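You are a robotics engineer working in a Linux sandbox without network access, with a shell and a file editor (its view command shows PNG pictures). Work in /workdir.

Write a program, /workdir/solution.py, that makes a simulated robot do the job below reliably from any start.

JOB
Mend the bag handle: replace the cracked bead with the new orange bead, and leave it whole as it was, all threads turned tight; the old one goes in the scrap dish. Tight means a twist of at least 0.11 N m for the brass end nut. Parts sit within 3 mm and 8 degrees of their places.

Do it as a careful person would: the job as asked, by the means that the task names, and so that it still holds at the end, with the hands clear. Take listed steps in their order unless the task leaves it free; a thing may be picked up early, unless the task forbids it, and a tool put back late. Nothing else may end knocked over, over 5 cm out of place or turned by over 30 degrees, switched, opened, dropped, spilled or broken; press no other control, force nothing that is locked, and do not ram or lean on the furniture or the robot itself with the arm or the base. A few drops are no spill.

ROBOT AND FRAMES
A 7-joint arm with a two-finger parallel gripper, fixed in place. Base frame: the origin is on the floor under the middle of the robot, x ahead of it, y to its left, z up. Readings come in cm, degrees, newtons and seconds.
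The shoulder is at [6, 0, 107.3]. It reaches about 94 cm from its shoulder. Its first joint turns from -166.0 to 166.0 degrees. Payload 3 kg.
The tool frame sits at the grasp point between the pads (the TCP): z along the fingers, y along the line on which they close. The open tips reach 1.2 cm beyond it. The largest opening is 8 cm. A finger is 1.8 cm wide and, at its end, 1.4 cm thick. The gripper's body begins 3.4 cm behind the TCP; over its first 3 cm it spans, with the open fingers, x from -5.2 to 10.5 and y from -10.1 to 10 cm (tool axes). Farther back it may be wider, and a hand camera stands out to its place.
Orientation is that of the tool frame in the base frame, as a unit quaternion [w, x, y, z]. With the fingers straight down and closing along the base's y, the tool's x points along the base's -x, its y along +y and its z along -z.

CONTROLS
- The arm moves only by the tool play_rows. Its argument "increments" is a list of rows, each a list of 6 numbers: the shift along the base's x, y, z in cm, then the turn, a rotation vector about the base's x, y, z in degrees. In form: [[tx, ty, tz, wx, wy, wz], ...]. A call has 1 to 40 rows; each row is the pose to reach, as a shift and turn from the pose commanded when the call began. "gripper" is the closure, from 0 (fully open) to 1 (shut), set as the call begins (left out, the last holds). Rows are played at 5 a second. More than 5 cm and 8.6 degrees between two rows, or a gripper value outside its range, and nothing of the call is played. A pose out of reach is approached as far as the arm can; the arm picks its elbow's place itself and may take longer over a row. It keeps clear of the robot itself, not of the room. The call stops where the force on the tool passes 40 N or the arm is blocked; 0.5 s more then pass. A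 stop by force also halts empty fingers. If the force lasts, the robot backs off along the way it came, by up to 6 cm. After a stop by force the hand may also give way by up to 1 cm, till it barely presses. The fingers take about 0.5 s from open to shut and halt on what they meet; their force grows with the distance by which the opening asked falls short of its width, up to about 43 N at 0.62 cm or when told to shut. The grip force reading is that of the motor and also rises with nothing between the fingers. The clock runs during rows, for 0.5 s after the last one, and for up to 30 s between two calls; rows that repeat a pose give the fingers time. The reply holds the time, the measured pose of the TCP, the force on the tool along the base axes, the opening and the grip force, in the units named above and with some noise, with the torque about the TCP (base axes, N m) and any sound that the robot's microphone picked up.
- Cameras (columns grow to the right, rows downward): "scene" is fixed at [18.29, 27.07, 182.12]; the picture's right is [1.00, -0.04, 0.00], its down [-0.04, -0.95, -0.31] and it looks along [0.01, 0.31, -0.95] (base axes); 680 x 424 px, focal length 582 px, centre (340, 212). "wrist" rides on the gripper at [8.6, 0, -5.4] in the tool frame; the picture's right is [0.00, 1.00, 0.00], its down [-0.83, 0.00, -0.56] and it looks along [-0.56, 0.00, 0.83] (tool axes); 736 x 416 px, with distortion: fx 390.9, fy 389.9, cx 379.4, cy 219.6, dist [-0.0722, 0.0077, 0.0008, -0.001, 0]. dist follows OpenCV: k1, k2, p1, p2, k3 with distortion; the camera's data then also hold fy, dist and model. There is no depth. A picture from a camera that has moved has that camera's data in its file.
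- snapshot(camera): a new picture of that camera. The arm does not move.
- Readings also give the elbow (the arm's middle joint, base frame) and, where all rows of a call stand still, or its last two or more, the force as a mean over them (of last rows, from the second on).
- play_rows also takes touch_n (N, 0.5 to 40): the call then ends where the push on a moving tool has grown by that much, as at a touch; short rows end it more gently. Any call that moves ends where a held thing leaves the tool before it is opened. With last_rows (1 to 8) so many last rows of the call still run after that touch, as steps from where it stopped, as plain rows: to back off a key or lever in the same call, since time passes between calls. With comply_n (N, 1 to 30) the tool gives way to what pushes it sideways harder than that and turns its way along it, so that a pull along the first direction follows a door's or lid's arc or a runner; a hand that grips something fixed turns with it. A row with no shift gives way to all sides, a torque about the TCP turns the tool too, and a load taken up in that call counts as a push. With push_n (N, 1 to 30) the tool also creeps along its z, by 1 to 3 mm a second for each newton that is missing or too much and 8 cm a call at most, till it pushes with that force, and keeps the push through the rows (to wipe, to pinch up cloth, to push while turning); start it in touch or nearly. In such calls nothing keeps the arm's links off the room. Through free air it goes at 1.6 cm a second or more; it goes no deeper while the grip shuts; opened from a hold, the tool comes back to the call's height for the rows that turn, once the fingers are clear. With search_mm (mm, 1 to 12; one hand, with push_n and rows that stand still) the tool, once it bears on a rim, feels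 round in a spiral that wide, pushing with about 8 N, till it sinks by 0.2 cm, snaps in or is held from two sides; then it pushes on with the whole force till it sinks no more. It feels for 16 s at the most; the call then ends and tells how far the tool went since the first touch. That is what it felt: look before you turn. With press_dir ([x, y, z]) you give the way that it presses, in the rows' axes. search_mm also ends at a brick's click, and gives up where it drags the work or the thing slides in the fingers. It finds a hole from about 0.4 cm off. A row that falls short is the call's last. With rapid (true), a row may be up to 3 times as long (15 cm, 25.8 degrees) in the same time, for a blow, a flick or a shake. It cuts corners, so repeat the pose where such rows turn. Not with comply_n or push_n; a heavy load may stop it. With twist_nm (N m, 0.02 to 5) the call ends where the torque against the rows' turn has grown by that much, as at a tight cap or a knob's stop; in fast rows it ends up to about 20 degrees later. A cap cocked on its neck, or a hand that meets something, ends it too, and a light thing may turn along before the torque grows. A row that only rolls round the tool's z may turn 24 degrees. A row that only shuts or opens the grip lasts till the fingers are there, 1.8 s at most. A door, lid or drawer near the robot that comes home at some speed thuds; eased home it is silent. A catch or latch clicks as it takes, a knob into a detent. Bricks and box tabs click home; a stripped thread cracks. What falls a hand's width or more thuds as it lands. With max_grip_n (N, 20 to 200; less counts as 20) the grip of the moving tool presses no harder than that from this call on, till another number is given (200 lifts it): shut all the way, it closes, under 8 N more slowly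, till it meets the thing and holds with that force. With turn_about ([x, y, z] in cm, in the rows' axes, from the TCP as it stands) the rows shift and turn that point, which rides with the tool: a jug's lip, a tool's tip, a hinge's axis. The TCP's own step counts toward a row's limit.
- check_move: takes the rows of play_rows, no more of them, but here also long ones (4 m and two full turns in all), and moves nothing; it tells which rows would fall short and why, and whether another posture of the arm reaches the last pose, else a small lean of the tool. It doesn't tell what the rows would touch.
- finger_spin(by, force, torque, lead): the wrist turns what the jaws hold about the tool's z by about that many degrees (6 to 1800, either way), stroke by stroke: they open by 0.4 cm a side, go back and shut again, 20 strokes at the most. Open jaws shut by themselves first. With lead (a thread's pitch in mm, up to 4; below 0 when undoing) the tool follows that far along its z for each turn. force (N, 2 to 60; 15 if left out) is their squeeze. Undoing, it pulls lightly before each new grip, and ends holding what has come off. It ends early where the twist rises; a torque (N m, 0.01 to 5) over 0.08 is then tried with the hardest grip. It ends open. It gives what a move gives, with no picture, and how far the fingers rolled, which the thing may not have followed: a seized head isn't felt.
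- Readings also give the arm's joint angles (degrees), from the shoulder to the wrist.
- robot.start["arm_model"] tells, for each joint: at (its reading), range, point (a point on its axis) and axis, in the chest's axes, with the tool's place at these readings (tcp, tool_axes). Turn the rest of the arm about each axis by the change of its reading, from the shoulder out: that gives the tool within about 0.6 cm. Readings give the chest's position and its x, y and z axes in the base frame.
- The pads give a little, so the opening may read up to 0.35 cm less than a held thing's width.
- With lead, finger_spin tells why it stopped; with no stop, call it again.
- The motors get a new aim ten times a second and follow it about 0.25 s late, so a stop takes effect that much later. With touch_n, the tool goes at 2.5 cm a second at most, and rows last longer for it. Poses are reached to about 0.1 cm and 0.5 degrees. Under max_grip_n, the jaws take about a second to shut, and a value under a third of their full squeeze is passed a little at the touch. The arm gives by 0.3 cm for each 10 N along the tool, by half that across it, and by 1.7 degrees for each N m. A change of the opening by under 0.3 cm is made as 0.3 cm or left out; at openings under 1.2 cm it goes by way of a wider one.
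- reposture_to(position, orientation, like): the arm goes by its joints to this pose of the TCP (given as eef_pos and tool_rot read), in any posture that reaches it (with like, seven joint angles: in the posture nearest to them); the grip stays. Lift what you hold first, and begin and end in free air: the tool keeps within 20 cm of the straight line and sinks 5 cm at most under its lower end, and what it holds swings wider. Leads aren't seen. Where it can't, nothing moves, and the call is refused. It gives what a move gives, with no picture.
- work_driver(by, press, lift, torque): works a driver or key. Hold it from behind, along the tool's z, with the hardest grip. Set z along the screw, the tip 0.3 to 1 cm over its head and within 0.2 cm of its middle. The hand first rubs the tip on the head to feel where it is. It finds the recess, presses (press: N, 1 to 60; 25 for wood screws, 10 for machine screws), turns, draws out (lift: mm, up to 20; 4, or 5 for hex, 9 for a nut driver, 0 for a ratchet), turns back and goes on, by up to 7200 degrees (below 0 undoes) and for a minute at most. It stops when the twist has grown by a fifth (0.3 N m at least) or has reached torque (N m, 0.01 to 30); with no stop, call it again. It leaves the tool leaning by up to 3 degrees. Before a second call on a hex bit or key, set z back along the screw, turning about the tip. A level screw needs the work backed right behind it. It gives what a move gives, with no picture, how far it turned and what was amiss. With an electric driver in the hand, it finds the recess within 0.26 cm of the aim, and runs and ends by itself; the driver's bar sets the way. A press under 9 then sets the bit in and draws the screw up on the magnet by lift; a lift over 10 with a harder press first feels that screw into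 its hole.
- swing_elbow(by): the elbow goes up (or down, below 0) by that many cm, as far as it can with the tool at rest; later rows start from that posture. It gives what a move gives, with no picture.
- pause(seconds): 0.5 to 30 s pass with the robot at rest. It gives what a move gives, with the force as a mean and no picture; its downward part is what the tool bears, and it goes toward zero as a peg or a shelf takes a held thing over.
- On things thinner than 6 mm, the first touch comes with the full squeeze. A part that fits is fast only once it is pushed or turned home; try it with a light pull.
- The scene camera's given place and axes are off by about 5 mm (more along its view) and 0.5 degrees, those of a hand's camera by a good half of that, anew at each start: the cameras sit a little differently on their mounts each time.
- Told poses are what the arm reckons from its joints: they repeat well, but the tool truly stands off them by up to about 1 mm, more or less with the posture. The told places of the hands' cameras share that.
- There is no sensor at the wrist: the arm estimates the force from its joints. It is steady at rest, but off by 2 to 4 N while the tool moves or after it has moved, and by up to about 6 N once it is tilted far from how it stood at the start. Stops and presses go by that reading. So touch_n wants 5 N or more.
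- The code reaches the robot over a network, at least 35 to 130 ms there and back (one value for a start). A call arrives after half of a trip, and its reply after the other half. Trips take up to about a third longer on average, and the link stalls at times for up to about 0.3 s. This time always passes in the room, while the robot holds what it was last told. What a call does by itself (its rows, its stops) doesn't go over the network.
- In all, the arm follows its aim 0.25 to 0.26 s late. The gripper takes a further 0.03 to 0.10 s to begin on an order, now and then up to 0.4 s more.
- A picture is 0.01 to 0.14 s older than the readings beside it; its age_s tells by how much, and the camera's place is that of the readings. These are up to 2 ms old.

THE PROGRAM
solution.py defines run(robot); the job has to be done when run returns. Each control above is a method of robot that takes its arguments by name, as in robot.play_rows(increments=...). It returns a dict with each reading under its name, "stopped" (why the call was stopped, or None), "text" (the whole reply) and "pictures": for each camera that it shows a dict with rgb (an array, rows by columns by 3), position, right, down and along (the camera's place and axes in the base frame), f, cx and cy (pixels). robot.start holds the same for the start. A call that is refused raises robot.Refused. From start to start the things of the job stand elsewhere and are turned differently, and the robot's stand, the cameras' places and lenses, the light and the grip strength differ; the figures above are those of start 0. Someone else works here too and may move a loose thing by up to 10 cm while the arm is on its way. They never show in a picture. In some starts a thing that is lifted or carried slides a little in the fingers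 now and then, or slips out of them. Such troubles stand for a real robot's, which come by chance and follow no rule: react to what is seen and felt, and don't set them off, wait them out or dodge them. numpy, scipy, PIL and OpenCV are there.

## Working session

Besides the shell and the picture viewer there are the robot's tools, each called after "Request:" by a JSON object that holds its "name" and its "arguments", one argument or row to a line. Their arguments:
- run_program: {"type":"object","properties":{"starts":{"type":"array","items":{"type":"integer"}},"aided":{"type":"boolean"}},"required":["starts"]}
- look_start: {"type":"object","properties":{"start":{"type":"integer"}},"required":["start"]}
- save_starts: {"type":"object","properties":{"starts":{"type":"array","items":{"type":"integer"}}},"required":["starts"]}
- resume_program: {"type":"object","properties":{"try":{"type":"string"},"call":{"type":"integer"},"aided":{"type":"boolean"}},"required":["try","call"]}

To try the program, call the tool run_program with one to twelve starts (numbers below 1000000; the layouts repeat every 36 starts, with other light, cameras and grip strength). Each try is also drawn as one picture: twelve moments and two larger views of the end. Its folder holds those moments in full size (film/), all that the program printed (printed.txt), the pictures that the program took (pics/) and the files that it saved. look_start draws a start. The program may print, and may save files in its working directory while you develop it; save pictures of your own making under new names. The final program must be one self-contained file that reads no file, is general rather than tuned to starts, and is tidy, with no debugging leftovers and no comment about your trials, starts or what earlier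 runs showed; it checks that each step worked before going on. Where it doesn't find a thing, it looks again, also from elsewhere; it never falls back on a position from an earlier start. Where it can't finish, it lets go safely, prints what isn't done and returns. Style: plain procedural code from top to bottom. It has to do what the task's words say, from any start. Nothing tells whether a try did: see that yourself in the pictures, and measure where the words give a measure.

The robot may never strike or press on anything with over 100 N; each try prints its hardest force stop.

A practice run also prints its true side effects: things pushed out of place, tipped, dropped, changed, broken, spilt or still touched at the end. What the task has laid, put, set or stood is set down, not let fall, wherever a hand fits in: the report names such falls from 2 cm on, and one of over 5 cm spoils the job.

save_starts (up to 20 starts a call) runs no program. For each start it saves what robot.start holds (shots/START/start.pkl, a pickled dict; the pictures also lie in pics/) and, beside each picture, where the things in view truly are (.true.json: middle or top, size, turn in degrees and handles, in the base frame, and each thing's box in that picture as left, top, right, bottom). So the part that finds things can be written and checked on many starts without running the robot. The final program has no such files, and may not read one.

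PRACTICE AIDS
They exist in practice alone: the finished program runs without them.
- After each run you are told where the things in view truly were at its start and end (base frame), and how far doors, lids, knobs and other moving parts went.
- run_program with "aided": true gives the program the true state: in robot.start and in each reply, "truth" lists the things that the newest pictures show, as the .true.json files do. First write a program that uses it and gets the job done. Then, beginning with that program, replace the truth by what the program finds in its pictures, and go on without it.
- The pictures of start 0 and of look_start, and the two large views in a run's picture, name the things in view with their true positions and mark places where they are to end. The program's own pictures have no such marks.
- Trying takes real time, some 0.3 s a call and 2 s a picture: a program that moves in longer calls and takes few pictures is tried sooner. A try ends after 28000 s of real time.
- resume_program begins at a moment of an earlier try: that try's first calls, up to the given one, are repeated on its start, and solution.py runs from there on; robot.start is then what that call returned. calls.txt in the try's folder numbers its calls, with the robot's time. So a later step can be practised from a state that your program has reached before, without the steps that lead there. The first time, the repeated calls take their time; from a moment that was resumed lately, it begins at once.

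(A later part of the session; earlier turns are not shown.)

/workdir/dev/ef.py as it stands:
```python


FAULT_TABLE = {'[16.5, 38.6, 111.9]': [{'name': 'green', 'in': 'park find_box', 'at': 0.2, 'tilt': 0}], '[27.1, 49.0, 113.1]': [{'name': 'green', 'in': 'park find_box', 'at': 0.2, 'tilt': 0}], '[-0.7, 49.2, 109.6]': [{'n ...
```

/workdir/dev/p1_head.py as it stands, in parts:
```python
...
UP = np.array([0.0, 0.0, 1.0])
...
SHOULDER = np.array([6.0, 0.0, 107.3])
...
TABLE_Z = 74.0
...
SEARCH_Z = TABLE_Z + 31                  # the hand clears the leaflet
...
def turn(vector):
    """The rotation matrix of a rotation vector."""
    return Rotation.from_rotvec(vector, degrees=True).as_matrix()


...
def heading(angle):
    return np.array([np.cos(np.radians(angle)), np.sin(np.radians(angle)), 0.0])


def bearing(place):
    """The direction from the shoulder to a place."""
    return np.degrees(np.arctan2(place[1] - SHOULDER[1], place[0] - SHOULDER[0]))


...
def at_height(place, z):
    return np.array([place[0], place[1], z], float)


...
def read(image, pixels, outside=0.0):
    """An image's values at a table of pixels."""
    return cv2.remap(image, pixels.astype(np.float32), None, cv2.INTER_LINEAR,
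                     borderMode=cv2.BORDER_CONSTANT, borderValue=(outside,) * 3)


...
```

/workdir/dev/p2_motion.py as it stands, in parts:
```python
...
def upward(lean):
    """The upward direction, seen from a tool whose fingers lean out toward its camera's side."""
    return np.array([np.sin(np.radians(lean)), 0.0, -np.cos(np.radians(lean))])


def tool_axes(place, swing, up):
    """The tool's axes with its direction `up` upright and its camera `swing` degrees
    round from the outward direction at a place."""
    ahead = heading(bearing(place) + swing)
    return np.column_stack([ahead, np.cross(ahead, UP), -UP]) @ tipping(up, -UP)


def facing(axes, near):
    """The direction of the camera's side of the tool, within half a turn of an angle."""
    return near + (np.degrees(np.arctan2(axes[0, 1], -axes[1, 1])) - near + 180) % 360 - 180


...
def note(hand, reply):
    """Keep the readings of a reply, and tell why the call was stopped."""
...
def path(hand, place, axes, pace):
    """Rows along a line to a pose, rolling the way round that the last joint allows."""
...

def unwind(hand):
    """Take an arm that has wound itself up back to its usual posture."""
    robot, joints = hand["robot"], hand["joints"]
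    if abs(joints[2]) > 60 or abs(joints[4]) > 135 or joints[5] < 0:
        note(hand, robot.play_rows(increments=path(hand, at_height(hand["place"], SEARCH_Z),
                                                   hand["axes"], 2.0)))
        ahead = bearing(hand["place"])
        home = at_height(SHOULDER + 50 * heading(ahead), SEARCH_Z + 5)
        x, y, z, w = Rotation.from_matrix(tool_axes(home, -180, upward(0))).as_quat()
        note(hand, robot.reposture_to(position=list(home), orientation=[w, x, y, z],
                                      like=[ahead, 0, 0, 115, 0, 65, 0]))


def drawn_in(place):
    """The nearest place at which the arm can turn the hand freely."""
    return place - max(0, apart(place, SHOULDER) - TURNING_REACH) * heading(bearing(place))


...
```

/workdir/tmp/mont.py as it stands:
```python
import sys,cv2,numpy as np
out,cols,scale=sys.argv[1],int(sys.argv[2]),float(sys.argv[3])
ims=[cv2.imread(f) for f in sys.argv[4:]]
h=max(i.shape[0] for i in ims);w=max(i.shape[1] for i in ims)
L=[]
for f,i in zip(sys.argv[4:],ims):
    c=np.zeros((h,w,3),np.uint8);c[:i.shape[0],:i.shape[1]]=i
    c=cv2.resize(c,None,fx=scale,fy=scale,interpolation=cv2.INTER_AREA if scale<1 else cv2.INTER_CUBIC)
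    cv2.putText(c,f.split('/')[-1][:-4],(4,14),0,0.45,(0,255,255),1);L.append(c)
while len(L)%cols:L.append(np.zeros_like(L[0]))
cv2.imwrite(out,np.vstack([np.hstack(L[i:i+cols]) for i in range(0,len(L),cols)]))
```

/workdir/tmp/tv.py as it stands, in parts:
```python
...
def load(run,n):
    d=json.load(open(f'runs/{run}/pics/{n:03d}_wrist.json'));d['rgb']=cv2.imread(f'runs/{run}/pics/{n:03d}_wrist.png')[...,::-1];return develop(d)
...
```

```bash
cd /workdir && cat dev/p4_debug.py; cat mk.sh mkx.sh; cat tmp/mkf.py; sed -n 1,110p dev/p1_head.py
```

```text
# ================================================================ DEV LOGGING (not in the final program)
import pickle as _pk, time as _tm, traceback as _tb
np.set_printoptions(precision=2, suppress=True, linewidth=220)
_D = {"n": 0, "pic": 0, "depth": 0, "state": {}, "stack": [""]}
FAULTS = globals().get("FAULTS", [])
_L = []
def _p(*a): _L.append("  " * _D["depth"] + " ".join(str(x) for x in a))
def _short(v):
    if isinstance(v, dict): return "{}" if "robot" in v or "loose" in v or "rgb" in v else str(v)
    if isinstance(v, (list, tuple)):
        if len(v) and isinstance(v[0], tuple) and len(v[0]) == 2 and isinstance(v[0][1], str): return "shape"
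        return "[" + ", ".join(_short(x) for x in v[:6]) + "]"
    if isinstance(v, np.ndarray): return str(v) if v.size < 8 else ("R(%.0f,%.1f)" % (facing(v, 0), np.degrees(np.arccos(np.clip(-v[2, 2], -1, 1)))) if v.shape == (3, 3) else "arr%s" % (v.shape,))
    if isinstance(v, (float, np.floating)): return "%.2f" % v
    return str(v)
def _wrap(name, enter):
    if name not in globals(): return
    f = globals()[name]
    def g(*a, **k):
        args = " ".join(s for s in (_short(x) for x in a) if s != "{}") if name != "roomiest" else ""
        if name == "measure_part" and _D["stack"][-1] in ("resting_pose", "measure_eye", "see_again"): return f(*a, **k)
        _D["stack"].append(name)
        if name in ("unwind", "park") and (not a[0]["held"] if name == "park" else abs(a[0]["joints"][2]) <= 60 and abs(a[0]["joints"][4]) <= 135 and a[0]["joints"][5] >= 0): _D["stack"].pop(); return f(*a, **k)
        if enter: _p(">", name, args, k or ""); _D["depth"] += 1
        try: r = f(*a, **k)
        except Setback as e:
            if enter: _p("SETBACK", name, e)
            if enter and _D["depth"] == 1: print("#%d" % _D["n"], end=" ")
            raise
        finally:
            _D["stack"].pop()
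            if enter: _D["depth"] -= 1
        if not enter or r is not None: _p("=", name, args if not enter else "", "->", _short(r))
        if name in ("sight_held", "grip") and a[0]["held"]: _p("  held", a[0]["held"]["at"], "axis lean %.1f side %.1f" % (np.degrees(np.arctan2(a[0]["held"]["axis"][0], -a[0]["held"]["axis"][2])), np.degrees(np.arcsin(a[0]["held"]["axis"][1]))))
        if name == "roomiest": _p("  clearance %.2f" % clearance(r, a[2], a[3]))
        if name == "calibrate": _pk.dump({"handle": r[0], "mount": r[1], "table": a[0][0]["table"]}, open("cal.pkl", "wb"))
        return r
    globals()[name] = g
for _n in "unwind find_new_bead find_dish remove_nut remove_bead scrap_bead add_bead add_nut check_scrap lower_over_rod find_handle find_box find_part pick_up park scrap set_down pull_off thread unscrew start_nut tighten sight_held bead_on_rod nut_on_rod is_scrapped stand_clear".split(): _wrap(_n, True)
for _n in "spot_handle spot_box spot_parts measure_stack measure_part resting_pose measure_eye see_again calibrate grip tone_at roomiest".split(): _wrap(_n, False)
class _Proxy:
    def __init__(s, r): s._r = r; s.start = r.start; s.Refused = r.Refused
    def __getattr__(s, name):
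        f = getattr(s._r, name)
        def g(**k):
            h = _D.get("hand"); r = None
            if name == "play_rows" and h and h["held"] and FAULTS:
                for fl in FAULTS:
                    rows = np.array(k["increments"])
                    if fl["name"] == h["held"]["name"] and all(x in _D["stack"] for x in fl["in"].split()) and len(rows) >= 3 and "push_n" not in k and not fl.get("used"):
                        fl["skip"] = fl.get("skip", 0) - 1
                        if fl["skip"] >= 0: continue
                        fl["used"] = 1
                        n = max(1, int(len(rows) * fl["at"]))
                        if "z" in fl: n = 1 + int(np.argmin(np.abs(h["place"][2] + rows[:, 2] - fl["z"])))
                        r = f(increments=rows[:n].tolist())
                        if fl.get("tilt"):
                            _note(h, r); w = h["axes"][:, 1] * fl["tilt"] + h["axes"][:, 0] * fl.get("side", 0)
                            m = int(np.linalg.norm(w) / 8) + 1
                            f(increments=[[0, 0, 0, *(w * i / m)] for i in range(1, m + 1)])
                        f(increments=[[0] * 6] * 3, gripper=0.55)
                        r = f(increments=[[0] * 6] * 6, gripper=1 - (2 * part_of(fl["name"])["radius"] - SQUEEZE) / 8); r["stopped"] = "the held thing left the tool"
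                        _p("FAULT", fl); print("FAULT", fl["name"], fl["in"], end="; ")
                        break
            if r is None: r = f(**k)
            _D["n"] += 1; s._last = r
            if name == "snapshot": _D["state"][-_D["n"]] = r.get("truth")
            skip = ('time_s', 'eef_pos', 'tool_rot', 'wrist_', 'finger_gap', 'gripper_force', 'joint angles', 'elbow:', 'chest')
            ex = ' | '.join(l for l in r['text'].split('\n') if not l.startswith(skip))
            import re as _re
            ex = _re.sub(r"joints allow[^]]*]|mean force: [^]]*]|; the commanded pose[^|]*|\| stopped.*", "", ex).strip(" |")
            o = {a: b for a, b in k.items() if a != "increments"}
            if name == "snapshot":
                _p("#%d snap %s" % (_D["n"], k["camera"]), " ".join("%s%s/%s/%s" % (t["name"][:5], t["centre"], t.get("tilt"), t.get("yaw")) for t in r.get("truth", []) if "centre" in t and (("bead" in t["name"] and "tray" not in t["name"] and not (t["centre"][2] in (78.3, 80.5))) or "nut" in t["name"])).replace(", ", ","))
                h = _D.get("hand")
                if h: _D["state"][_D["n"]] = {a: h[a] for a in ("place", "axes", "gap", "held", "mount", "table")}, _pk.loads(_pk.dumps(_D.get("site")))
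            elif name == "check_move": _p("#%d check" % _D["n"], ex[:90])
            else: _p("#%d %s" % (_D["n"], name[:6]), len(k.get("increments", [])) or "", o or "", "t%.0f" % r["time_s"], np.array(r["eef_pos"]), "F", np.round(r["wrist_force"], 1), "gap", r["finger_gap"], "%.0fN" % r["gripper_force"], "q", np.round(r["joint angles"]).astype(int), ("STOP " + str(r["stopped"]).split(";")[0]) if r["stopped"] else "", ex[:400])
            return r
        return g
_note, _fh = note, find_handle
def note(hand, reply):
    _D["hand"] = hand
    return _note(hand, reply)
def find_handle(hand, site):
    _D["site"] = site
    return _fh(hand, site)
STEPS = [(s[0], globals()[{"finding the handle": "find_handle"}.get(s[0], s[1].__name__)], *s[2:]) for s in STEPS]
_run = run
def run(robot):
    global FAULTS
    FAULTS = globals().get("FAULT_TABLE", {}).get(str([round(float(v), 1) for v in robot.start["eef_pos"]]), FAULTS)
    try: _run(_Proxy(robot))
    except Exception: _p(_tb.format_exc()); print(_tb.format_exc()[-300:])
    finally: _pk.dump(_D["state"], open("state.pkl", "wb")); open("log.txt", "w").write("\n".join(_L))
#!/bin/sh
# mk.sh [clean]: build solution.py
cd /workdir
if [ "$1" = clean ]; then cat dev/p1_head.py dev/p2_motion.py dev/p3_job.py > solution.py; else cat dev/p1_head.py dev/p2_motion.py dev/p3_job.py dev/p4_debug.py > solution.py; fi
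python3 -c "import solution" && wc -l solution.py
#!/bin/sh
cd /workdir; cat dev/p1_head.py dev/p2_motion.py dev/p3_job.py dev/$1.py dev/p4_debug.py > solution.py; python3 -c "import solution"
"mkf.py 'python dict start->faults' : writes dev/ef.py"
import sys,pickle
def F(name,where,**k): return dict(name=name,**{'in':where},at=k.pop('at',.5),**k)
T=eval(sys.argv[1]); out={}
for s,f in T.items():
    d=pickle.load(open(f'/workdir/shots/{s}/start.pkl','rb')); out[str([round(float(v),1) for v in d['eef_pos']])]=f
assert len(out)==len(T)
open('/workdir/dev/ef.py','w').write('\n\nFAULT_TABLE = %r\n'%out)
"""Mend the bag handle: swap its cracked bead for the new orange one.

The nut and the two beads over the cracked one are parked in the tray, the cracked
bead is laid in the scrap dish, and the handle is built up again with the new bead.
Things are found by their colours and measured by fitting their outlines to pictures.

Lengths are in cm and angles in degrees, in the robot's base frame. Two dicts go
through the job: `hand` holds the robot, its last readings and the part that it
grips; `site` holds where things were last seen.
"""
import cv2
import numpy as np
from scipy.optimize import least_squares
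from scipy.spatial.transform import Rotation

UP = np.array([0.0, 0.0, 1.0])
STILL = [0.0] * 6                        # a row that moves nothing
SHOULDER = np.array([6.0, 0.0, 107.3])

# The workplace and the parts.
TABLE_Z = 74.0
FLOOR_Z = TABLE_Z + 0.5                  # inside the tray and the dish
BOXES = {"tray": {"size": (18.0, 13.0), "top": TABLE_Z + 1.1, "colour": "grey"},
         "dish": {"size": (11.0, 9.0), "top": TABLE_Z + 2.6, "colour": "red"}}
BEAD_R, BEAD_H, FACE_R, HOLE_R = 1.28, 2.2, 0.895, 0.263
NUT_R, NUT_H = 1.04, 1.4                 # the nut's round body
EYE_R, EYE_H, EYE_T = 0.79, 1.9, 0.37    # and the flat eye on top of it
STACK = ["cream", "green", "cracked", "green", "cream"]
STACK_Z = TABLE_Z + 4.3 + BEAD_H * np.arange(5)
NUT_Z = STACK_Z[-1] + (BEAD_H + NUT_H) / 2
ROD_TOP = STACK_Z[-1] + 2.0
PERCH_Z = ROD_TOP - 1.1 + BEAD_H / 2     # a bead that has caught on the rod's shoulder
PITCH_MM, THREAD_TURNS = 0.8, 6
TIGHTENING_TURN = 31                     # what the nut takes beyond those turns to come tight
TIGHT_NM = (0.18, 0.15, 0.13)            # tried in turn till the grip holds; 0.11 is asked

# How the hand works.
CARRY_Z = ROD_TOP + 3.5                  # a held part clears the bare rod
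SEARCH_Z = TABLE_Z + 31                  # the hand clears the leaflet
NEAR_REACH = 47                          # nearer in a leaning hand crowds the robot's body
TURNING_REACH = 73                       # farther out the arm is too straight to turn the hand
LEAN = 45                                # lets the rod pass the palm and shows the bead's hole
SQUEEZE = 0.75                           # empty fingers shut further would catch the rod
LEAN_RANGE = (-25, 48)                   # beyond it the hand would meet the table

# Colours as (log red/green, log green/blue) less the table's: middle, spread.
COLOURS = {
    "wood": ((0.0, 0.0), (0.08, 0.13)),
    "grey": ((-0.21, -0.34), (0.09, 0.11)),
    "red": ((0.65, -0.22), (0.28, 0.22)),
    "green": ((-0.75, -0.2), (0.36, 0.25)),
    "cream": ((-0.16, -0.16), (0.1, 0.12)),
    "orange": ((0.32, 0.9), (0.25, 0.45)),
    "cracked": ((0.18, 0.3), (0.17, 0.28)),
    "nut": ((0.03, 0.6), (0.17, 0.42)),
}


class Setback(Exception):
    """A step did not work."""


# ---------------------------------------------------------------- geometry

def turn(vector):
    """The rotation matrix of a rotation vector."""
    return Rotation.from_rotvec(vector, degrees=True).as_matrix()


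def turn_vector(matrix):
    return Rotation.from_matrix(matrix).as_rotvec(degrees=True)


def tipping(axis, target):
    """The smallest rotation that takes one unit vector to another."""
    pivot = np.cross(axis, target)
    sine = np.linalg.norm(pivot)
    return turn(pivot / (sine + 1e-12) * np.degrees(np.arctan2(sine, axis @ target)))


def heading(angle):
    return np.array([np.cos(np.radians(angle)), np.sin(np.radians(angle)), 0.0])


def bearing(place):
    """The direction from the shoulder to a place."""
    return np.degrees(np.arctan2(place[1] - SHOULDER[1], place[0] - SHOULDER[0]))


def angle_between(a, b):
    return np.degrees(np.arccos(np.clip(a @ b, -1, 1)))


def at_height(place, z):
    return np.array([place[0], place[1], z], float)


def apart(a, b):
    return np.hypot(a[0] - b[0], a[1] - b[1])


def rings(profile, count=48):
    """Points on a turned body, from (radius, height) pairs."""
    a = np.linspace(0, 2 * np.pi, count, endpoint=False)
    return np.vstack([np.c_[r * np.cos(a), r * np.sin(a), np.full(count, h)] for r, h in profile])


def grid(middle, reach, step):
    """A square of places on the table, indexed by y and then x."""
    ticks = np.arange(-round(reach / step), round(reach / step) + 1) * step
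```

```bash
cd /workdir && cat dev/p1_head.py dev/p2_motion.py > solution.py && cat >> solution.py <<'EOF'

def run(robot):
    hand = {"robot": robot, "held": None, "mount": np.zeros(6), "table": None}
    note(hand, robot.start)
    print(robot.start["text"][:900])
    ahead = bearing(hand["place"])
    print("facing", facing(hand["axes"], 0), "lean", np.degrees(np.arccos(-hand["axes"][2, 2])), "bearing", ahead)
    for r, z, like in ((50, 36, [ahead, 0, 0, 115, 0, 65, 0]), (55, 36, [ahead, 0, 0, 115, 0, 65, 0]), (60, 36, [ahead, 0, 0, 115, 0, 65, 0]), (60, 45, [ahead, 0, 0, 115, 0, 65, 0]), (50, 45, [ahead, 0, 0, 115, 0, 65, 0]), (50, 36, None)):
        home = at_height(SHOULDER + r * heading(ahead), TABLE_Z + z)
        x, y, z_, w = Rotation.from_matrix(tool_axes(home, -180, upward(0))).as_quat()
        try:
            k = dict(like=like) if like else {}
            rep = robot.reposture_to(position=list(home), orientation=[w, x, y, z_], **k)
            print(r, z, like, "OK", rep["joint angles"], rep["finger_gap"])
            break
        except robot.Refused as e:
            print(r, z, like, e)
EOF
```

```text
(no output)
```

Request:
{"name": "resume_program", "arguments": {
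  "try": "040_start123",
  "call": 201
}}

```text
start 123: the program ran to its end; ended at 531 s after 6 calls; force stops 0; side effects: handle end is still touched; picture: runs/041_start123/film.png
truly, at the start (base frame, cm): cream bead middle [45.5, 60.0, 78.3], turned 0.0 degrees; green bead middle [45.5, 60.0, 80.5], turned 0.0 degrees; orange bead middle [13.0, 53.5, 75.6], turned 0.0 degrees; green bead middle [45.5, 60.0, 84.9], turned 0.0 degrees; cream bead middle [45.5, 60.0, 87.1], turned 0.0 degrees; handle rod middle [45.5, 60.0, 81.7], turned 0.0 degrees; brass end nut middle [45.5, 60.0, 89.8], turned 0.0 degrees; cracked bead middle [45.5, 60.0, 82.7], turned 0.0 degrees; scrap dish top [36.2, 48.7, 74.5], turned 63.0 degrees; bead tray middle [17.5, 52.5, 74.5], turned 0.0 degrees; scrap dish middle [36.2, 48.7, 75.3], turned 63.0 degrees
truly, at the end (base frame, cm): cream bead middle [45.5, 60.0, 78.3], turned 0.0 degrees; green bead middle [45.5, 60.0, 80.5], turned 0.0 degrees; orange bead middle [45.5, 60.0, 82.7], turned -15.0 degrees; green bead middle [45.5, 60.0, 84.9], turned 0.0 degrees; cream bead middle [45.5, 60.0, 87.1], turned 0.0 degrees; handle rod middle [45.5, 60.0, 81.7], turned 0.0 degrees; brass end nut middle [22.4, 52.0, 104.1], turned -167.0 degrees; cracked bead middle [36.1, 48.8, 75.6], turned -28.0 degrees; scrap dish top [36.2, 48.7, 74.5], turned 63.0 degrees; bead tray middle [17.5, 52.5, 74.5], turned 0.0 degrees; scrap dish middle [36.2, 48.7, 75.3], turned 63.0 degrees; bag handle leaflet middle [12.8, 90.1, 87.3], turned -2.0 degrees
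time_s: 530.8
eef_pos: [22.23, 52.49, 104.99]
tool_rot: [-0.313, 0.531, 0.756, 0.218]
wrist_force: [-0.6, 0.4, -1.6]
wrist_torque: [0.15, 0.15, 0.09]
finger_gap: 1.91
gripper_force: 19.0
joint angles: [11.5, 19.9, 49.5, 112.1, -140.4, -32.8, -84.0]
elbow: [20.2, 9.3, 135.2]
joints allow a turn about the tool's z of: [200.0, -140.0]
chest position: [-0.0, -0.01, 107.31]
chest axes: [[1.0, 0.0, 0.0], [0.0, 1.0, 0.0], [0.0, 0.0, 1.0]]
facing 109.89911917261497 lean 44.869149458215375 bearing 72.81829952654168
50 36 [np.float64(72.81829952654168), 0, 0, 115, 0, 65, 0] it found no way there; nothing moved
55 36 [np.float64(72.81829952654168), 0, 0, 115, 0, 65, 0] it found no way there; nothing moved
60 36 [np.float64(72.81829952654168), 0, 0, 115, 0, 65, 0] it found no way there; nothing moved
60 45 [np.float64(72.81829952654168), 0, 0, 115, 0, 65, 0] it found no way there; nothing moved
50 45 [np.float64(72.81829952654168), 0, 0, 115, 0, 65, 0] it found no way there; nothing moved
50 36 None it found no way there; nothing moved
```

```bash
cd /workdir && python3 -c "
import pickle
d=pickle.load(open('shots/0/start.pkl','rb'))
m=d['arm_model']
print(m if not isinstance(m,dict) else '\n'.join(f'{k}: {v}' for k,v in m.items()))
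" | cut -c1-1500
cat dev/p1_head.py dev/p2_motion.py > solution.py && cat >> solution.py <<'EOF'

def rp(hand, place, axes, like, tag):
    robot = hand["robot"]
    x, y, z_, w = Rotation.from_matrix(axes).as_quat()
    try:
        k = dict(like=[float(v) for v in like]) if like is not None else {}
        rep = robot.reposture_to(position=[float(v) for v in place], orientation=[w, x, y, z_], **k)
        note(hand, rep)
        print(tag, "OK", rep["joint angles"], rep["finger_gap"], rep["eef_pos"])
        return True
    except robot.Refused as e:
        print(tag, e)

def run(robot):
    hand = {"robot": robot, "held": None, "mount": np.zeros(6), "table": None}
    note(hand, robot.start)
    ahead = bearing(hand["place"])
    rp(hand, hand["place"] + UP, hand["axes"], hand["joints"], "trivial")
    for swing in (-270, -225, -135, -90, -45, 0):
        home = at_height(SHOULDER + 50 * heading(ahead), SEARCH_Z + 5)
        if rp(hand, home, tool_axes(home, swing, upward(0)), [ahead, 0, 0, 115, 0, 65, 0], f"swing {swing}"):
            return
    rp(hand, hand["place"] + 5 * UP, hand["axes"], [ahead, 0, 0, 115, 0, 65, 0], "same pose")
EOF
```

```text
at: [26.25, -14.42, 1.22, 127.34, 0.32, 67.12, 27.23]
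range: [[-164.0, 164.0], [-99.0, 99.0], [-164.0, 164.0], [6.0, 174.0], [-164.0, 164.0], [-33.0, 179.0], [-209.0, 119.0]]
point: [[6.0, 0.0, 0.0], [6.0, 0.0, 0.0], [-1.06, -3.48, 30.61], [6.03, 0.21, 32.66], [40.29, 17.95, 25.3], [40.29, 17.95, 25.3], [48.1, 21.98, 14.59]]
axis: [[0.0, 0.0, 1.0], [-0.4423, 0.8969, 0.0], [-0.2233, -0.1101, 0.9685], [-0.4607, 0.8876, -0.0053], [0.8184, 0.4224, -0.3896], [-0.4587, 0.8886, -0.0001], [-0.0008, -0.0005, -1.0]]
slides: [False, False, False, False, False, False, False]
tcp: [48.1, 21.98, 4.59]
tool_axes: [[-1.0, -0.0013, 0.0008], [-0.0013, 1.0, -0.0005], [-0.0008, -0.0005, -1.0]]
```

Request:
{"name": "resume_program", "arguments": {
  "try": "040_start123",
  "call": 201
}}

```text
start 123: the program ran to its end; ended at 532 s after 8 calls; force stops 0; side effects: handle end is still touched; picture: runs/042_start123/film.png
truly, at the start (base frame, cm): cream bead middle [45.5, 60.0, 78.3], turned 0.0 degrees; green bead middle [45.5, 60.0, 80.5], turned 0.0 degrees; orange bead middle [13.0, 53.5, 75.6], turned 0.0 degrees; green bead middle [45.5, 60.0, 84.9], turned 0.0 degrees; cream bead middle [45.5, 60.0, 87.1], turned 0.0 degrees; handle rod middle [45.5, 60.0, 81.7], turned 0.0 degrees; brass end nut middle [45.5, 60.0, 89.8], turned 0.0 degrees; cracked bead middle [45.5, 60.0, 82.7], turned 0.0 degrees; scrap dish top [36.2, 48.7, 74.5], turned 63.0 degrees; bead tray middle [17.5, 52.5, 74.5], turned 0.0 degrees; scrap dish middle [36.2, 48.7, 75.3], turned 63.0 degrees
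truly, at the end (base frame, cm): cream bead middle [45.5, 60.0, 78.3], turned 0.0 degrees; green bead middle [45.5, 60.0, 80.5], turned 0.0 degrees; orange bead middle [45.5, 60.0, 82.7], turned -15.0 degrees; green bead middle [45.5, 60.0, 84.9], turned 0.0 degrees; cream bead middle [45.5, 60.0, 87.1], turned 0.0 degrees; handle rod middle [45.5, 60.0, 81.7], turned 0.0 degrees; brass end nut middle [22.4, 52.0, 105.1], turned -167.0 degrees; cracked bead middle [36.1, 48.8, 75.6], turned -28.0 degrees; scrap dish top [36.2, 48.7, 74.5], turned 63.0 degrees; bead tray middle [17.5, 52.5, 74.5], turned 0.0 degrees; scrap dish middle [36.2, 48.7, 75.3], turned 63.0 degrees; bag handle leaflet middle [12.8, 90.1, 87.3], turned -2.0 degrees
trivial OK [7.2, 21.1, 55.9, 110.4, -146.8, -32.6, -77.5] 1.91 [22.21, 52.5, 105.94]
swing -270 it found no way there; nothing moved
swing -225 it found no way there; nothing moved
swing -135 it found no way there; nothing moved
swing -90 it found no way there; nothing moved
swing -45 it found no way there; nothing moved
swing 0 it found no way there; nothing moved
same pose it found no way there; nothing moved
```

```bash
cd /workdir && cat > tmp/fk.py <<'EOF'
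import pickle, numpy as np
from scipy.spatial.transform import Rotation
np.set_printoptions(precision=1, suppress=True)
m=pickle.load(open('/workdir/shots/0/start.pkl','rb'))['arm_model']
def fk(q):
    p=np.array(m['tcp'],float); R=np.array(m['tool_axes'],float).T
    for a,a0,pt,ax in reversed(list(zip(q,m['at'],m['point'],m['axis']))):
        T=Rotation.from_rotvec(np.array(ax)*(a-a0),degrees=True).as_matrix()
        p=pt+T@(p-pt); R=T@R
    return p+[0,0,107.3],R
if __name__=="__main__":
    q0=np.array([11.5, 19.9, 49.5, 112.1, -140.4, -32.8, -84.0]); q1=np.array([72.8,0,0,115,0,65,0])
    for s in np.linspace(0,1,11):
        p,R=fk(q0+s*(q1-q0)); print(round(s,1),p,R[:,2]*10)
EOF
python3 tmp/fk.py
```

```text
0.0 [ 22.2  52.5 104.9] [-2.4  6.6 -7.1]
0.1 [ 22.8  57.5 106.8] [-1.   7.6 -6.4]
0.2 [ 24.5  61.4 108.7] [ 0.7  8.1 -5.8]
0.3 [ 26.8  63.9 110.4] [ 2.4  7.9 -5.6]
0.4 [ 29.4  64.8 111.7] [ 3.9  7.2 -5.7]
0.5 [ 31.5  64.4 112.4] [ 5.   6.1 -6.1]
0.6 [ 32.8  62.8 112.4] [ 5.5  4.7 -6.9]
0.7 [ 32.6  60.5 111.7] [ 5.2  3.3 -7.9]
0.8 [ 30.9  57.8 110.7] [ 4.1  1.9 -8.9]
0.9 [ 27.4  55.2 109.8] [ 2.3  0.8 -9.7]
1.0 [ 22.4  52.9 109.4] [ -0.  -0. -10.]
```

```bash
cd /workdir && cat dev/p1_head.py dev/p2_motion.py > solution.py && python3 - >> solution.py <<'EOF'
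import pickle
m=pickle.load(open('/workdir/shots/123/start.pkl' if False else '/workdir/shots/0/start.pkl','rb'))['arm_model']
print("M0 =", m)
EOF
cat >> solution.py <<'EOF'

def fk(m, q):
    p=np.array(m['tcp'],float); R=np.array(m['tool_axes'],float).T
    for a,a0,pt,ax in reversed(list(zip(q,m['at'],m['point'],m['axis']))):
        T=turn(np.array(ax)*(a-a0))
        p=pt+T@(p-pt); R=T@R
    return p+[0,0,107.3],R

def rp(hand, place, axes, like, tag):
    robot = hand["robot"]
    x, y, z_, w = Rotation.from_matrix(axes).as_quat()
    try:
        k = dict(like=[float(v) for v in like]) if like is not None else {}
        rep = robot.reposture_to(position=[float(v) for v in place], orientation=[w, x, y, z_], **k)
        note(hand, rep)
        print(tag, "OK", rep["joint angles"], rep["finger_gap"], rep["eef_pos"])
        return True
    except robot.Refused as e:
        print(tag, e)

def run(robot):
    hand = {"robot": robot, "held": None, "mount": np.zeros(6), "table": None}
    note(hand, robot.start)
    print("arm_model" in robot.start)
    ahead = bearing(hand["place"])
    q0 = np.array(hand["joints"]); q1 = np.array([ahead, 0, 0, 115, 0, 65, 0])
    for s in (0.1, 0.2, 0.3, 0.4, 0.5, 0.6, 0.8, 1.0):
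        q = q0 + s * (q1 - q0)
        rp(hand, *fk(M0, q), q, f"s {s} {q.round()}")
EOF
```

```text
(no output)
```

Request:
{"name": "resume_program", "arguments": {
  "try": "040_start123",
  "call": 201
}}

```text
start 123: the program ran to its end; ended at 540 s after 8 calls; force stops 0; side effects: handle end is still touched; picture: runs/043_start123/film.png
truly, at the start (base frame, cm): cream bead middle [45.5, 60.0, 78.3], turned 0.0 degrees; green bead middle [45.5, 60.0, 80.5], turned 0.0 degrees; orange bead middle [13.0, 53.5, 75.6], turned 0.0 degrees; green bead middle [45.5, 60.0, 84.9], turned 0.0 degrees; cream bead middle [45.5, 60.0, 87.1], turned 0.0 degrees; handle rod middle [45.5, 60.0, 81.7], turned 0.0 degrees; brass end nut middle [45.5, 60.0, 89.8], turned 0.0 degrees; cracked bead middle [45.5, 60.0, 82.7], turned 0.0 degrees; scrap dish top [36.2, 48.7, 74.5], turned 63.0 degrees; bead tray middle [17.5, 52.5, 74.5], turned 0.0 degrees; scrap dish middle [36.2, 48.7, 75.3], turned 63.0 degrees
truly, at the end (base frame, cm): cream bead middle [45.5, 60.0, 78.3], turned 0.0 degrees; green bead middle [45.5, 60.0, 80.5], turned 0.0 degrees; orange bead middle [45.5, 60.0, 82.7], turned -15.0 degrees; green bead middle [45.5, 60.0, 84.9], turned 0.0 degrees; cream bead middle [45.5, 60.0, 87.1], turned 0.0 degrees; handle rod middle [45.5, 60.0, 81.7], turned 0.0 degrees; brass end nut middle [22.6, 54.0, 109.0], turned -8.0 degrees; cracked bead middle [36.1, 48.8, 75.6], turned -28.0 degrees; scrap dish top [36.2, 48.7, 74.5], turned 63.0 degrees; bead tray middle [17.5, 52.5, 74.5], turned 0.0 degrees; scrap dish middle [36.2, 48.7, 75.3], turned 63.0 degrees
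True
s 0.1 [  18.   18.   45.  112. -126.  -23.  -76.] OK [18.1, 17.8, 43.9, 112.5, -125.8, -23.3, -76.2] 1.91 [22.78, 57.51, 106.72]
s 0.2 [  24.   16.   40.  113. -112.  -13.  -67.] OK [23.8, 16.2, 40.0, 111.6, -116.3, -13.2, -63.0] 1.91 [24.42, 61.44, 108.71]
s 0.3 [ 30.  14.  35. 113. -98.  -3. -59.] OK [29.0, 14.2, 35.8, 112.9, -98.6, -3.1, -58.9] 1.91 [26.76, 63.9, 110.38]
s 0.4 [ 36.  12.  30. 113. -84.   6. -50.] OK [35.8, 12.0, 30.0, 113.2, -84.0, 6.6, -50.5] 1.91 [29.37, 64.87, 111.74]
s 0.5 [ 42.  10.  25. 114. -70.  16. -42.] OK [41.3, 10.0, 25.7, 113.6, -71.2, 16.0, -41.2] 1.91 [31.43, 64.39, 112.36]
s 0.6 [ 48.   8.  20. 114. -56.  26. -34.] OK [46.9, 7.9, 21.2, 114.0, -56.8, 25.8, -33.2] 1.91 [32.72, 62.76, 112.38]
s 0.8 [ 61.   4.  10. 114. -28.  45. -17.] OK [58.9, 3.9, 11.6, 114.6, -28.7, 45.3, -16.5] 1.91 [30.89, 57.78, 110.64]
s 1.0 [ 73.   0.   0. 115.   0.  65.   0.] OK [59.0, 0.2, 13.9, 114.8, -0.2, 65.3, 0.0] 1.91 [22.28, 52.9, 109.39]
```

```bash
cd /workdir && cp dev/p2_motion.py dev/p2_v6.py && cp dev/p3_job.py dev/p3_v6.py && cp dev/p1_head.py dev/p1_v6.py && python3 - <<'EOF'
s=open('dev/p2_motion.py').read()
a=s.index('def unwind(hand):'); b=s.index('def drawn_in(place):')
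new='''def tool_pose(robot, joints):
    """Where the tool is at some joint angles: (place, axes)."""
    model = robot.start["arm_model"]
    place, axes = np.array(model["tcp"]), np.transpose(model["tool_axes"])
    for i in reversed(range(len(joints))):
        pivot, swing = model["point"][i], turn((joints[i] - model["at"][i]) * np.array(model["axis"][i]))
        place, axes = pivot + swing @ (place - pivot), swing @ axes
    return place + SHOULDER[2] * UP, axes


def unwind(hand):
    """Take an arm that has wound itself up back to its usual posture, in short hops."""
    robot, joints = hand["robot"], hand["joints"]
    if abs(joints[2]) < 60 and abs(joints[4]) < 135 and joints[5] > 0:
        return
    rows = path(hand, at_height(hand["place"], SEARCH_Z), hand["axes"], 2.0)
    note(hand, robot.play_rows(increments=rows))
    usual = [bearing(hand["place"]), 0, 0, 115, 0, 65, 0]
    for like in np.linspace(hand["joints"], usual, 9)[1:]:
        place, axes = tool_pose(robot, like)
        place = drawn_in(at_height(place, max(place[2], SEARCH_Z)))
        x, y, z, w = Rotation.from_matrix(axes).as_quat().tolist()
        with suppress(robot.Refused):
            note(hand, robot.reposture_to(position=place.tolist(), orientation=[w, x, y, z],
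                                          like=like.tolist()))


'''
new=new.replace('''        pivot, swing = model["point"][i], turn((joints[i] - model["at"][i]) * np.array(model["axis"][i]))
        place, axes = pivot + swing @ (place - pivot), swing @ axes
''','''        swing = turn(np.multiply(model["axis"][i], joints[i] - model["at"][i]))
        place, axes = model["point"][i] + swing @ (place - model["point"][i]), swing @ axes
''')
open('dev/p2_motion.py','w').write(s[:a]+new+s[b:])
s=open('dev/p1_head.py').read()
s=s.replace('"""\nimport cv2','"""\nfrom contextlib import suppress\n\nimport cv2',1)
open('dev/p1_head.py','w').write(s)
EOF
./mk.sh clean; cat runs/040_start122/printed.txt; sed -n 150,200p runs/040_start122/calls.txt | tr '\n' ';'; ls runs/040_start122/pics | grep png | tr '\n' ' '
```

```text
1367 solution.py
Setback in screwing the nut tight: the nut part needs a new grip.
The handle is mended, its nut is tight and the cracked bead is in the scrap dish.
150 433.8 s play_rows;151 439.3 s play_rows;152 439.4 s snapshot;153 440.9 s play_rows;154 442.8 s play_rows;155 444.2 s play_rows;156 446.7 s play_rows;157 449.3 s play_rows;158 449.3 s snapshot;159 451.2 s play_rows;160 452.3 s play_rows;161 453.5 s play_rows;162 455.6 s play_rows;163 459.2 s play_rows;164 460.2 s play_rows;165 461.6 s play_rows;166 462.7 s play_rows;167 462.8 s snapshot;168 464.2 s play_rows;169 467.1 s play_rows;170 467.3 s snapshot;171 469.2 s play_rows;172 469.3 s snapshot;173 470.1 s check_move;174 473.8 s play_rows;175 479.5 s play_rows;176 479.5 s snapshot;177 480.9 s play_rows;178 482.8 s play_rows;179 484.3 s play_rows;180 486.9 s play_rows;181 490.9 s play_rows;182 490.9 s snapshot;183 491.5 s check_move;184 493.9 s play_rows;185 500.2 s play_rows;186 502.2 s play_rows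;187 503.4 s play_rows;188 505.1 s play_rows;189 506.1 s play_rows;190 508.2 s play_rows;191 510.6 s play_rows;192 510.6 s snapshot;193 511.3 s check_move;194 515.5 s play_rows;195 517.0 s play_rows;196 522.6 s play_rows;197 522.7 s snapshot;198 524.0 s play_rows;199 526.0 s play_rows;200 527.3 s play_rows;000_scene.png 000_wrist.png 001_scene.png 003_wrist.png 006_wrist.png 010_wrist.png 012_wrist.png 015_wrist.png 017_wrist.png 021_wrist.png 023_wrist.png 026_wrist.png 028_wrist.png 032_wrist.png 050_wrist.png 062_wrist.png 071_wrist.png 081_wrist.png 090_wrist.png 100_wrist.png 109_wrist.png 119_wrist.png 122_wrist.png 126_wrist.png 133_wrist.png 143_wrist.png 146_wrist.png 150_wrist.png 157_wrist.png 166_wrist.png 170_wrist.png 174_wrist.png 180_wrist.png 190_wrist.png 193_wrist.png 195_wrist.png 200_wrist.png 206_wrist.png 217_wrist.png 222_wrist.png 229_wrist.png 246_wrist.png 249_wrist.png 
```

View /workdir/runs/040_start128/film.png

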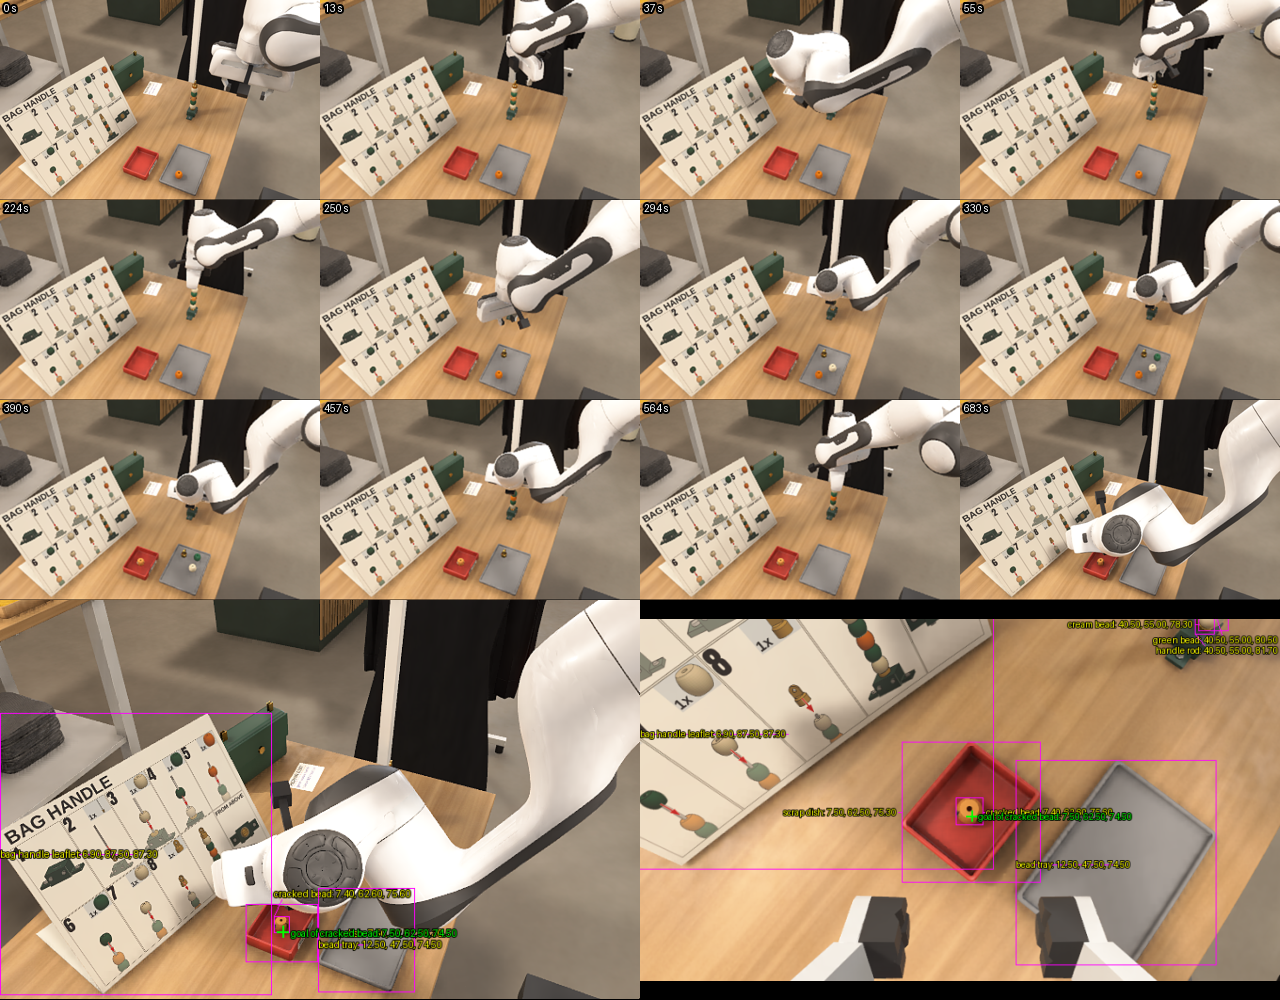

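```bash
cd /workdir && ls runs/040_start128/pics | grep png | tail -4; L=$(ls runs/040_start128/pics/*_wrist.png | tail -2 | head -1); python3 tmp/mont.py tmp/m.png 3 0.7 $L runs/040_start122/pics/{062,190,193,195,200,206,217,222}_wrist.png
```

```text
199_wrist.png
205_wrist.png
225_wrist.png
228_wrist.png
```

View /workdir/tmp/m.png

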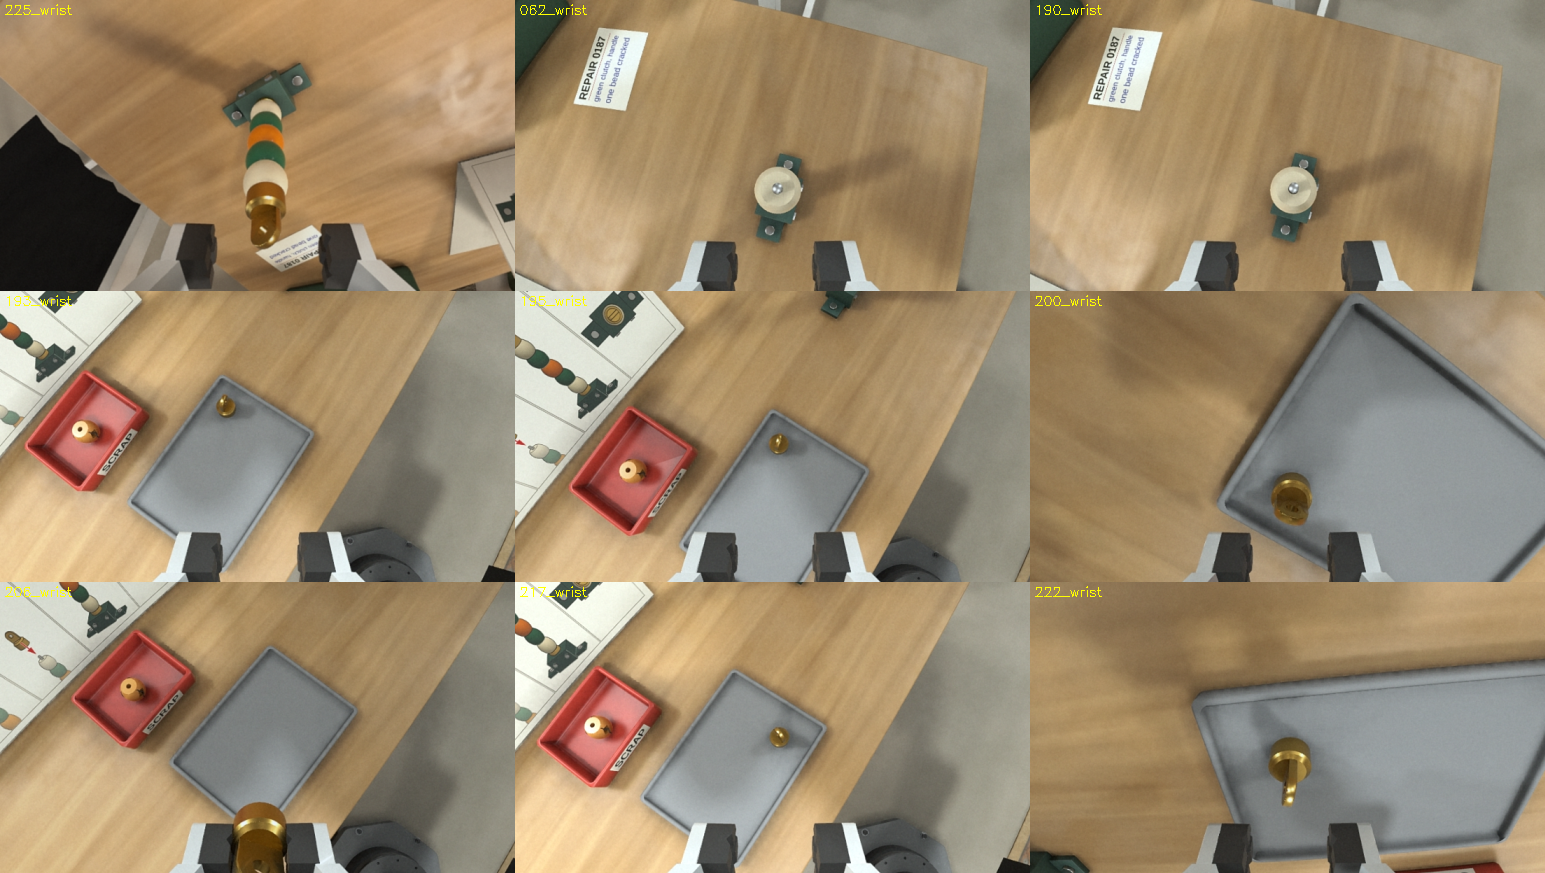

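```bash
cd /workdir && cat dev/p1_head.py dev/p2_motion.py dev/p3_job.py > solution.py && cat >> solution.py <<'EOF'

def run(robot):
    hand = {"robot": robot, "held": None, "mount": np.zeros(6), "table": None}
    note(hand, robot.start)
    print(hand["joints"])
    unwind(hand)
    print(hand["joints"], hand["place"], hand["gap"])
EOF
```

```text
(no output)
```

Request:
{"name": "resume_program", "arguments": {
  "try": "040_start123",
  "call": 200
}}

```text
start 123: the program ran to its end; ended at 540 s after 9 calls; force stops 0; side effects: handle end is still touched; picture: runs/044_start123/film.png
truly, at the start (base frame, cm): cream bead middle [45.5, 60.0, 78.3], turned 0.0 degrees; green bead middle [45.5, 60.0, 80.5], turned 0.0 degrees; orange bead middle [13.0, 53.5, 75.6], turned 0.0 degrees; green bead middle [45.5, 60.0, 84.9], turned 0.0 degrees; cream bead middle [45.5, 60.0, 87.1], turned 0.0 degrees; handle rod middle [45.5, 60.0, 81.7], turned 0.0 degrees; brass end nut middle [45.5, 60.0, 89.8], turned 0.0 degrees; cracked bead middle [45.5, 60.0, 82.7], turned 0.0 degrees; scrap dish top [36.2, 48.7, 74.5], turned 63.0 degrees; bead tray middle [17.5, 52.5, 74.5], turned 0.0 degrees; scrap dish middle [36.2, 48.7, 75.3], turned 63.0 degrees
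truly, at the end (base frame, cm): cream bead middle [45.5, 60.0, 78.3], turned 0.0 degrees; green bead middle [45.5, 60.0, 80.5], turned 0.0 degrees; orange bead middle [45.5, 60.0, 82.7], turned -15.0 degrees; green bead middle [45.5, 60.0, 84.9], turned 0.0 degrees; cream bead middle [45.5, 60.0, 87.1], turned 0.0 degrees; handle rod middle [45.5, 60.0, 81.7], turned 0.0 degrees; brass end nut middle [22.6, 53.8, 109.2], turned -6.0 degrees; cracked bead middle [36.1, 48.8, 75.6], turned -28.0 degrees; scrap dish top [36.2, 48.7, 74.5], turned 63.0 degrees; bead tray middle [17.5, 52.5, 74.5], turned 0.0 degrees; scrap dish middle [36.2, 48.7, 75.3], turned 63.0 degrees
[9.9, 36.3, 48.4, 119.7, -131.5, -17.3, -107.7]
[49.1, 0.0, 23.7, 115.0, 0.2, 65.1, -0.4] [ 22.33  52.84 109.43] 1.91
```

```bash
cd /workdir && ./mk.sh clean && awk 'length>100' solution.py | wc -l && cp solution.py dev/clean_c.py
```

```text
1367 solution.py
0
```

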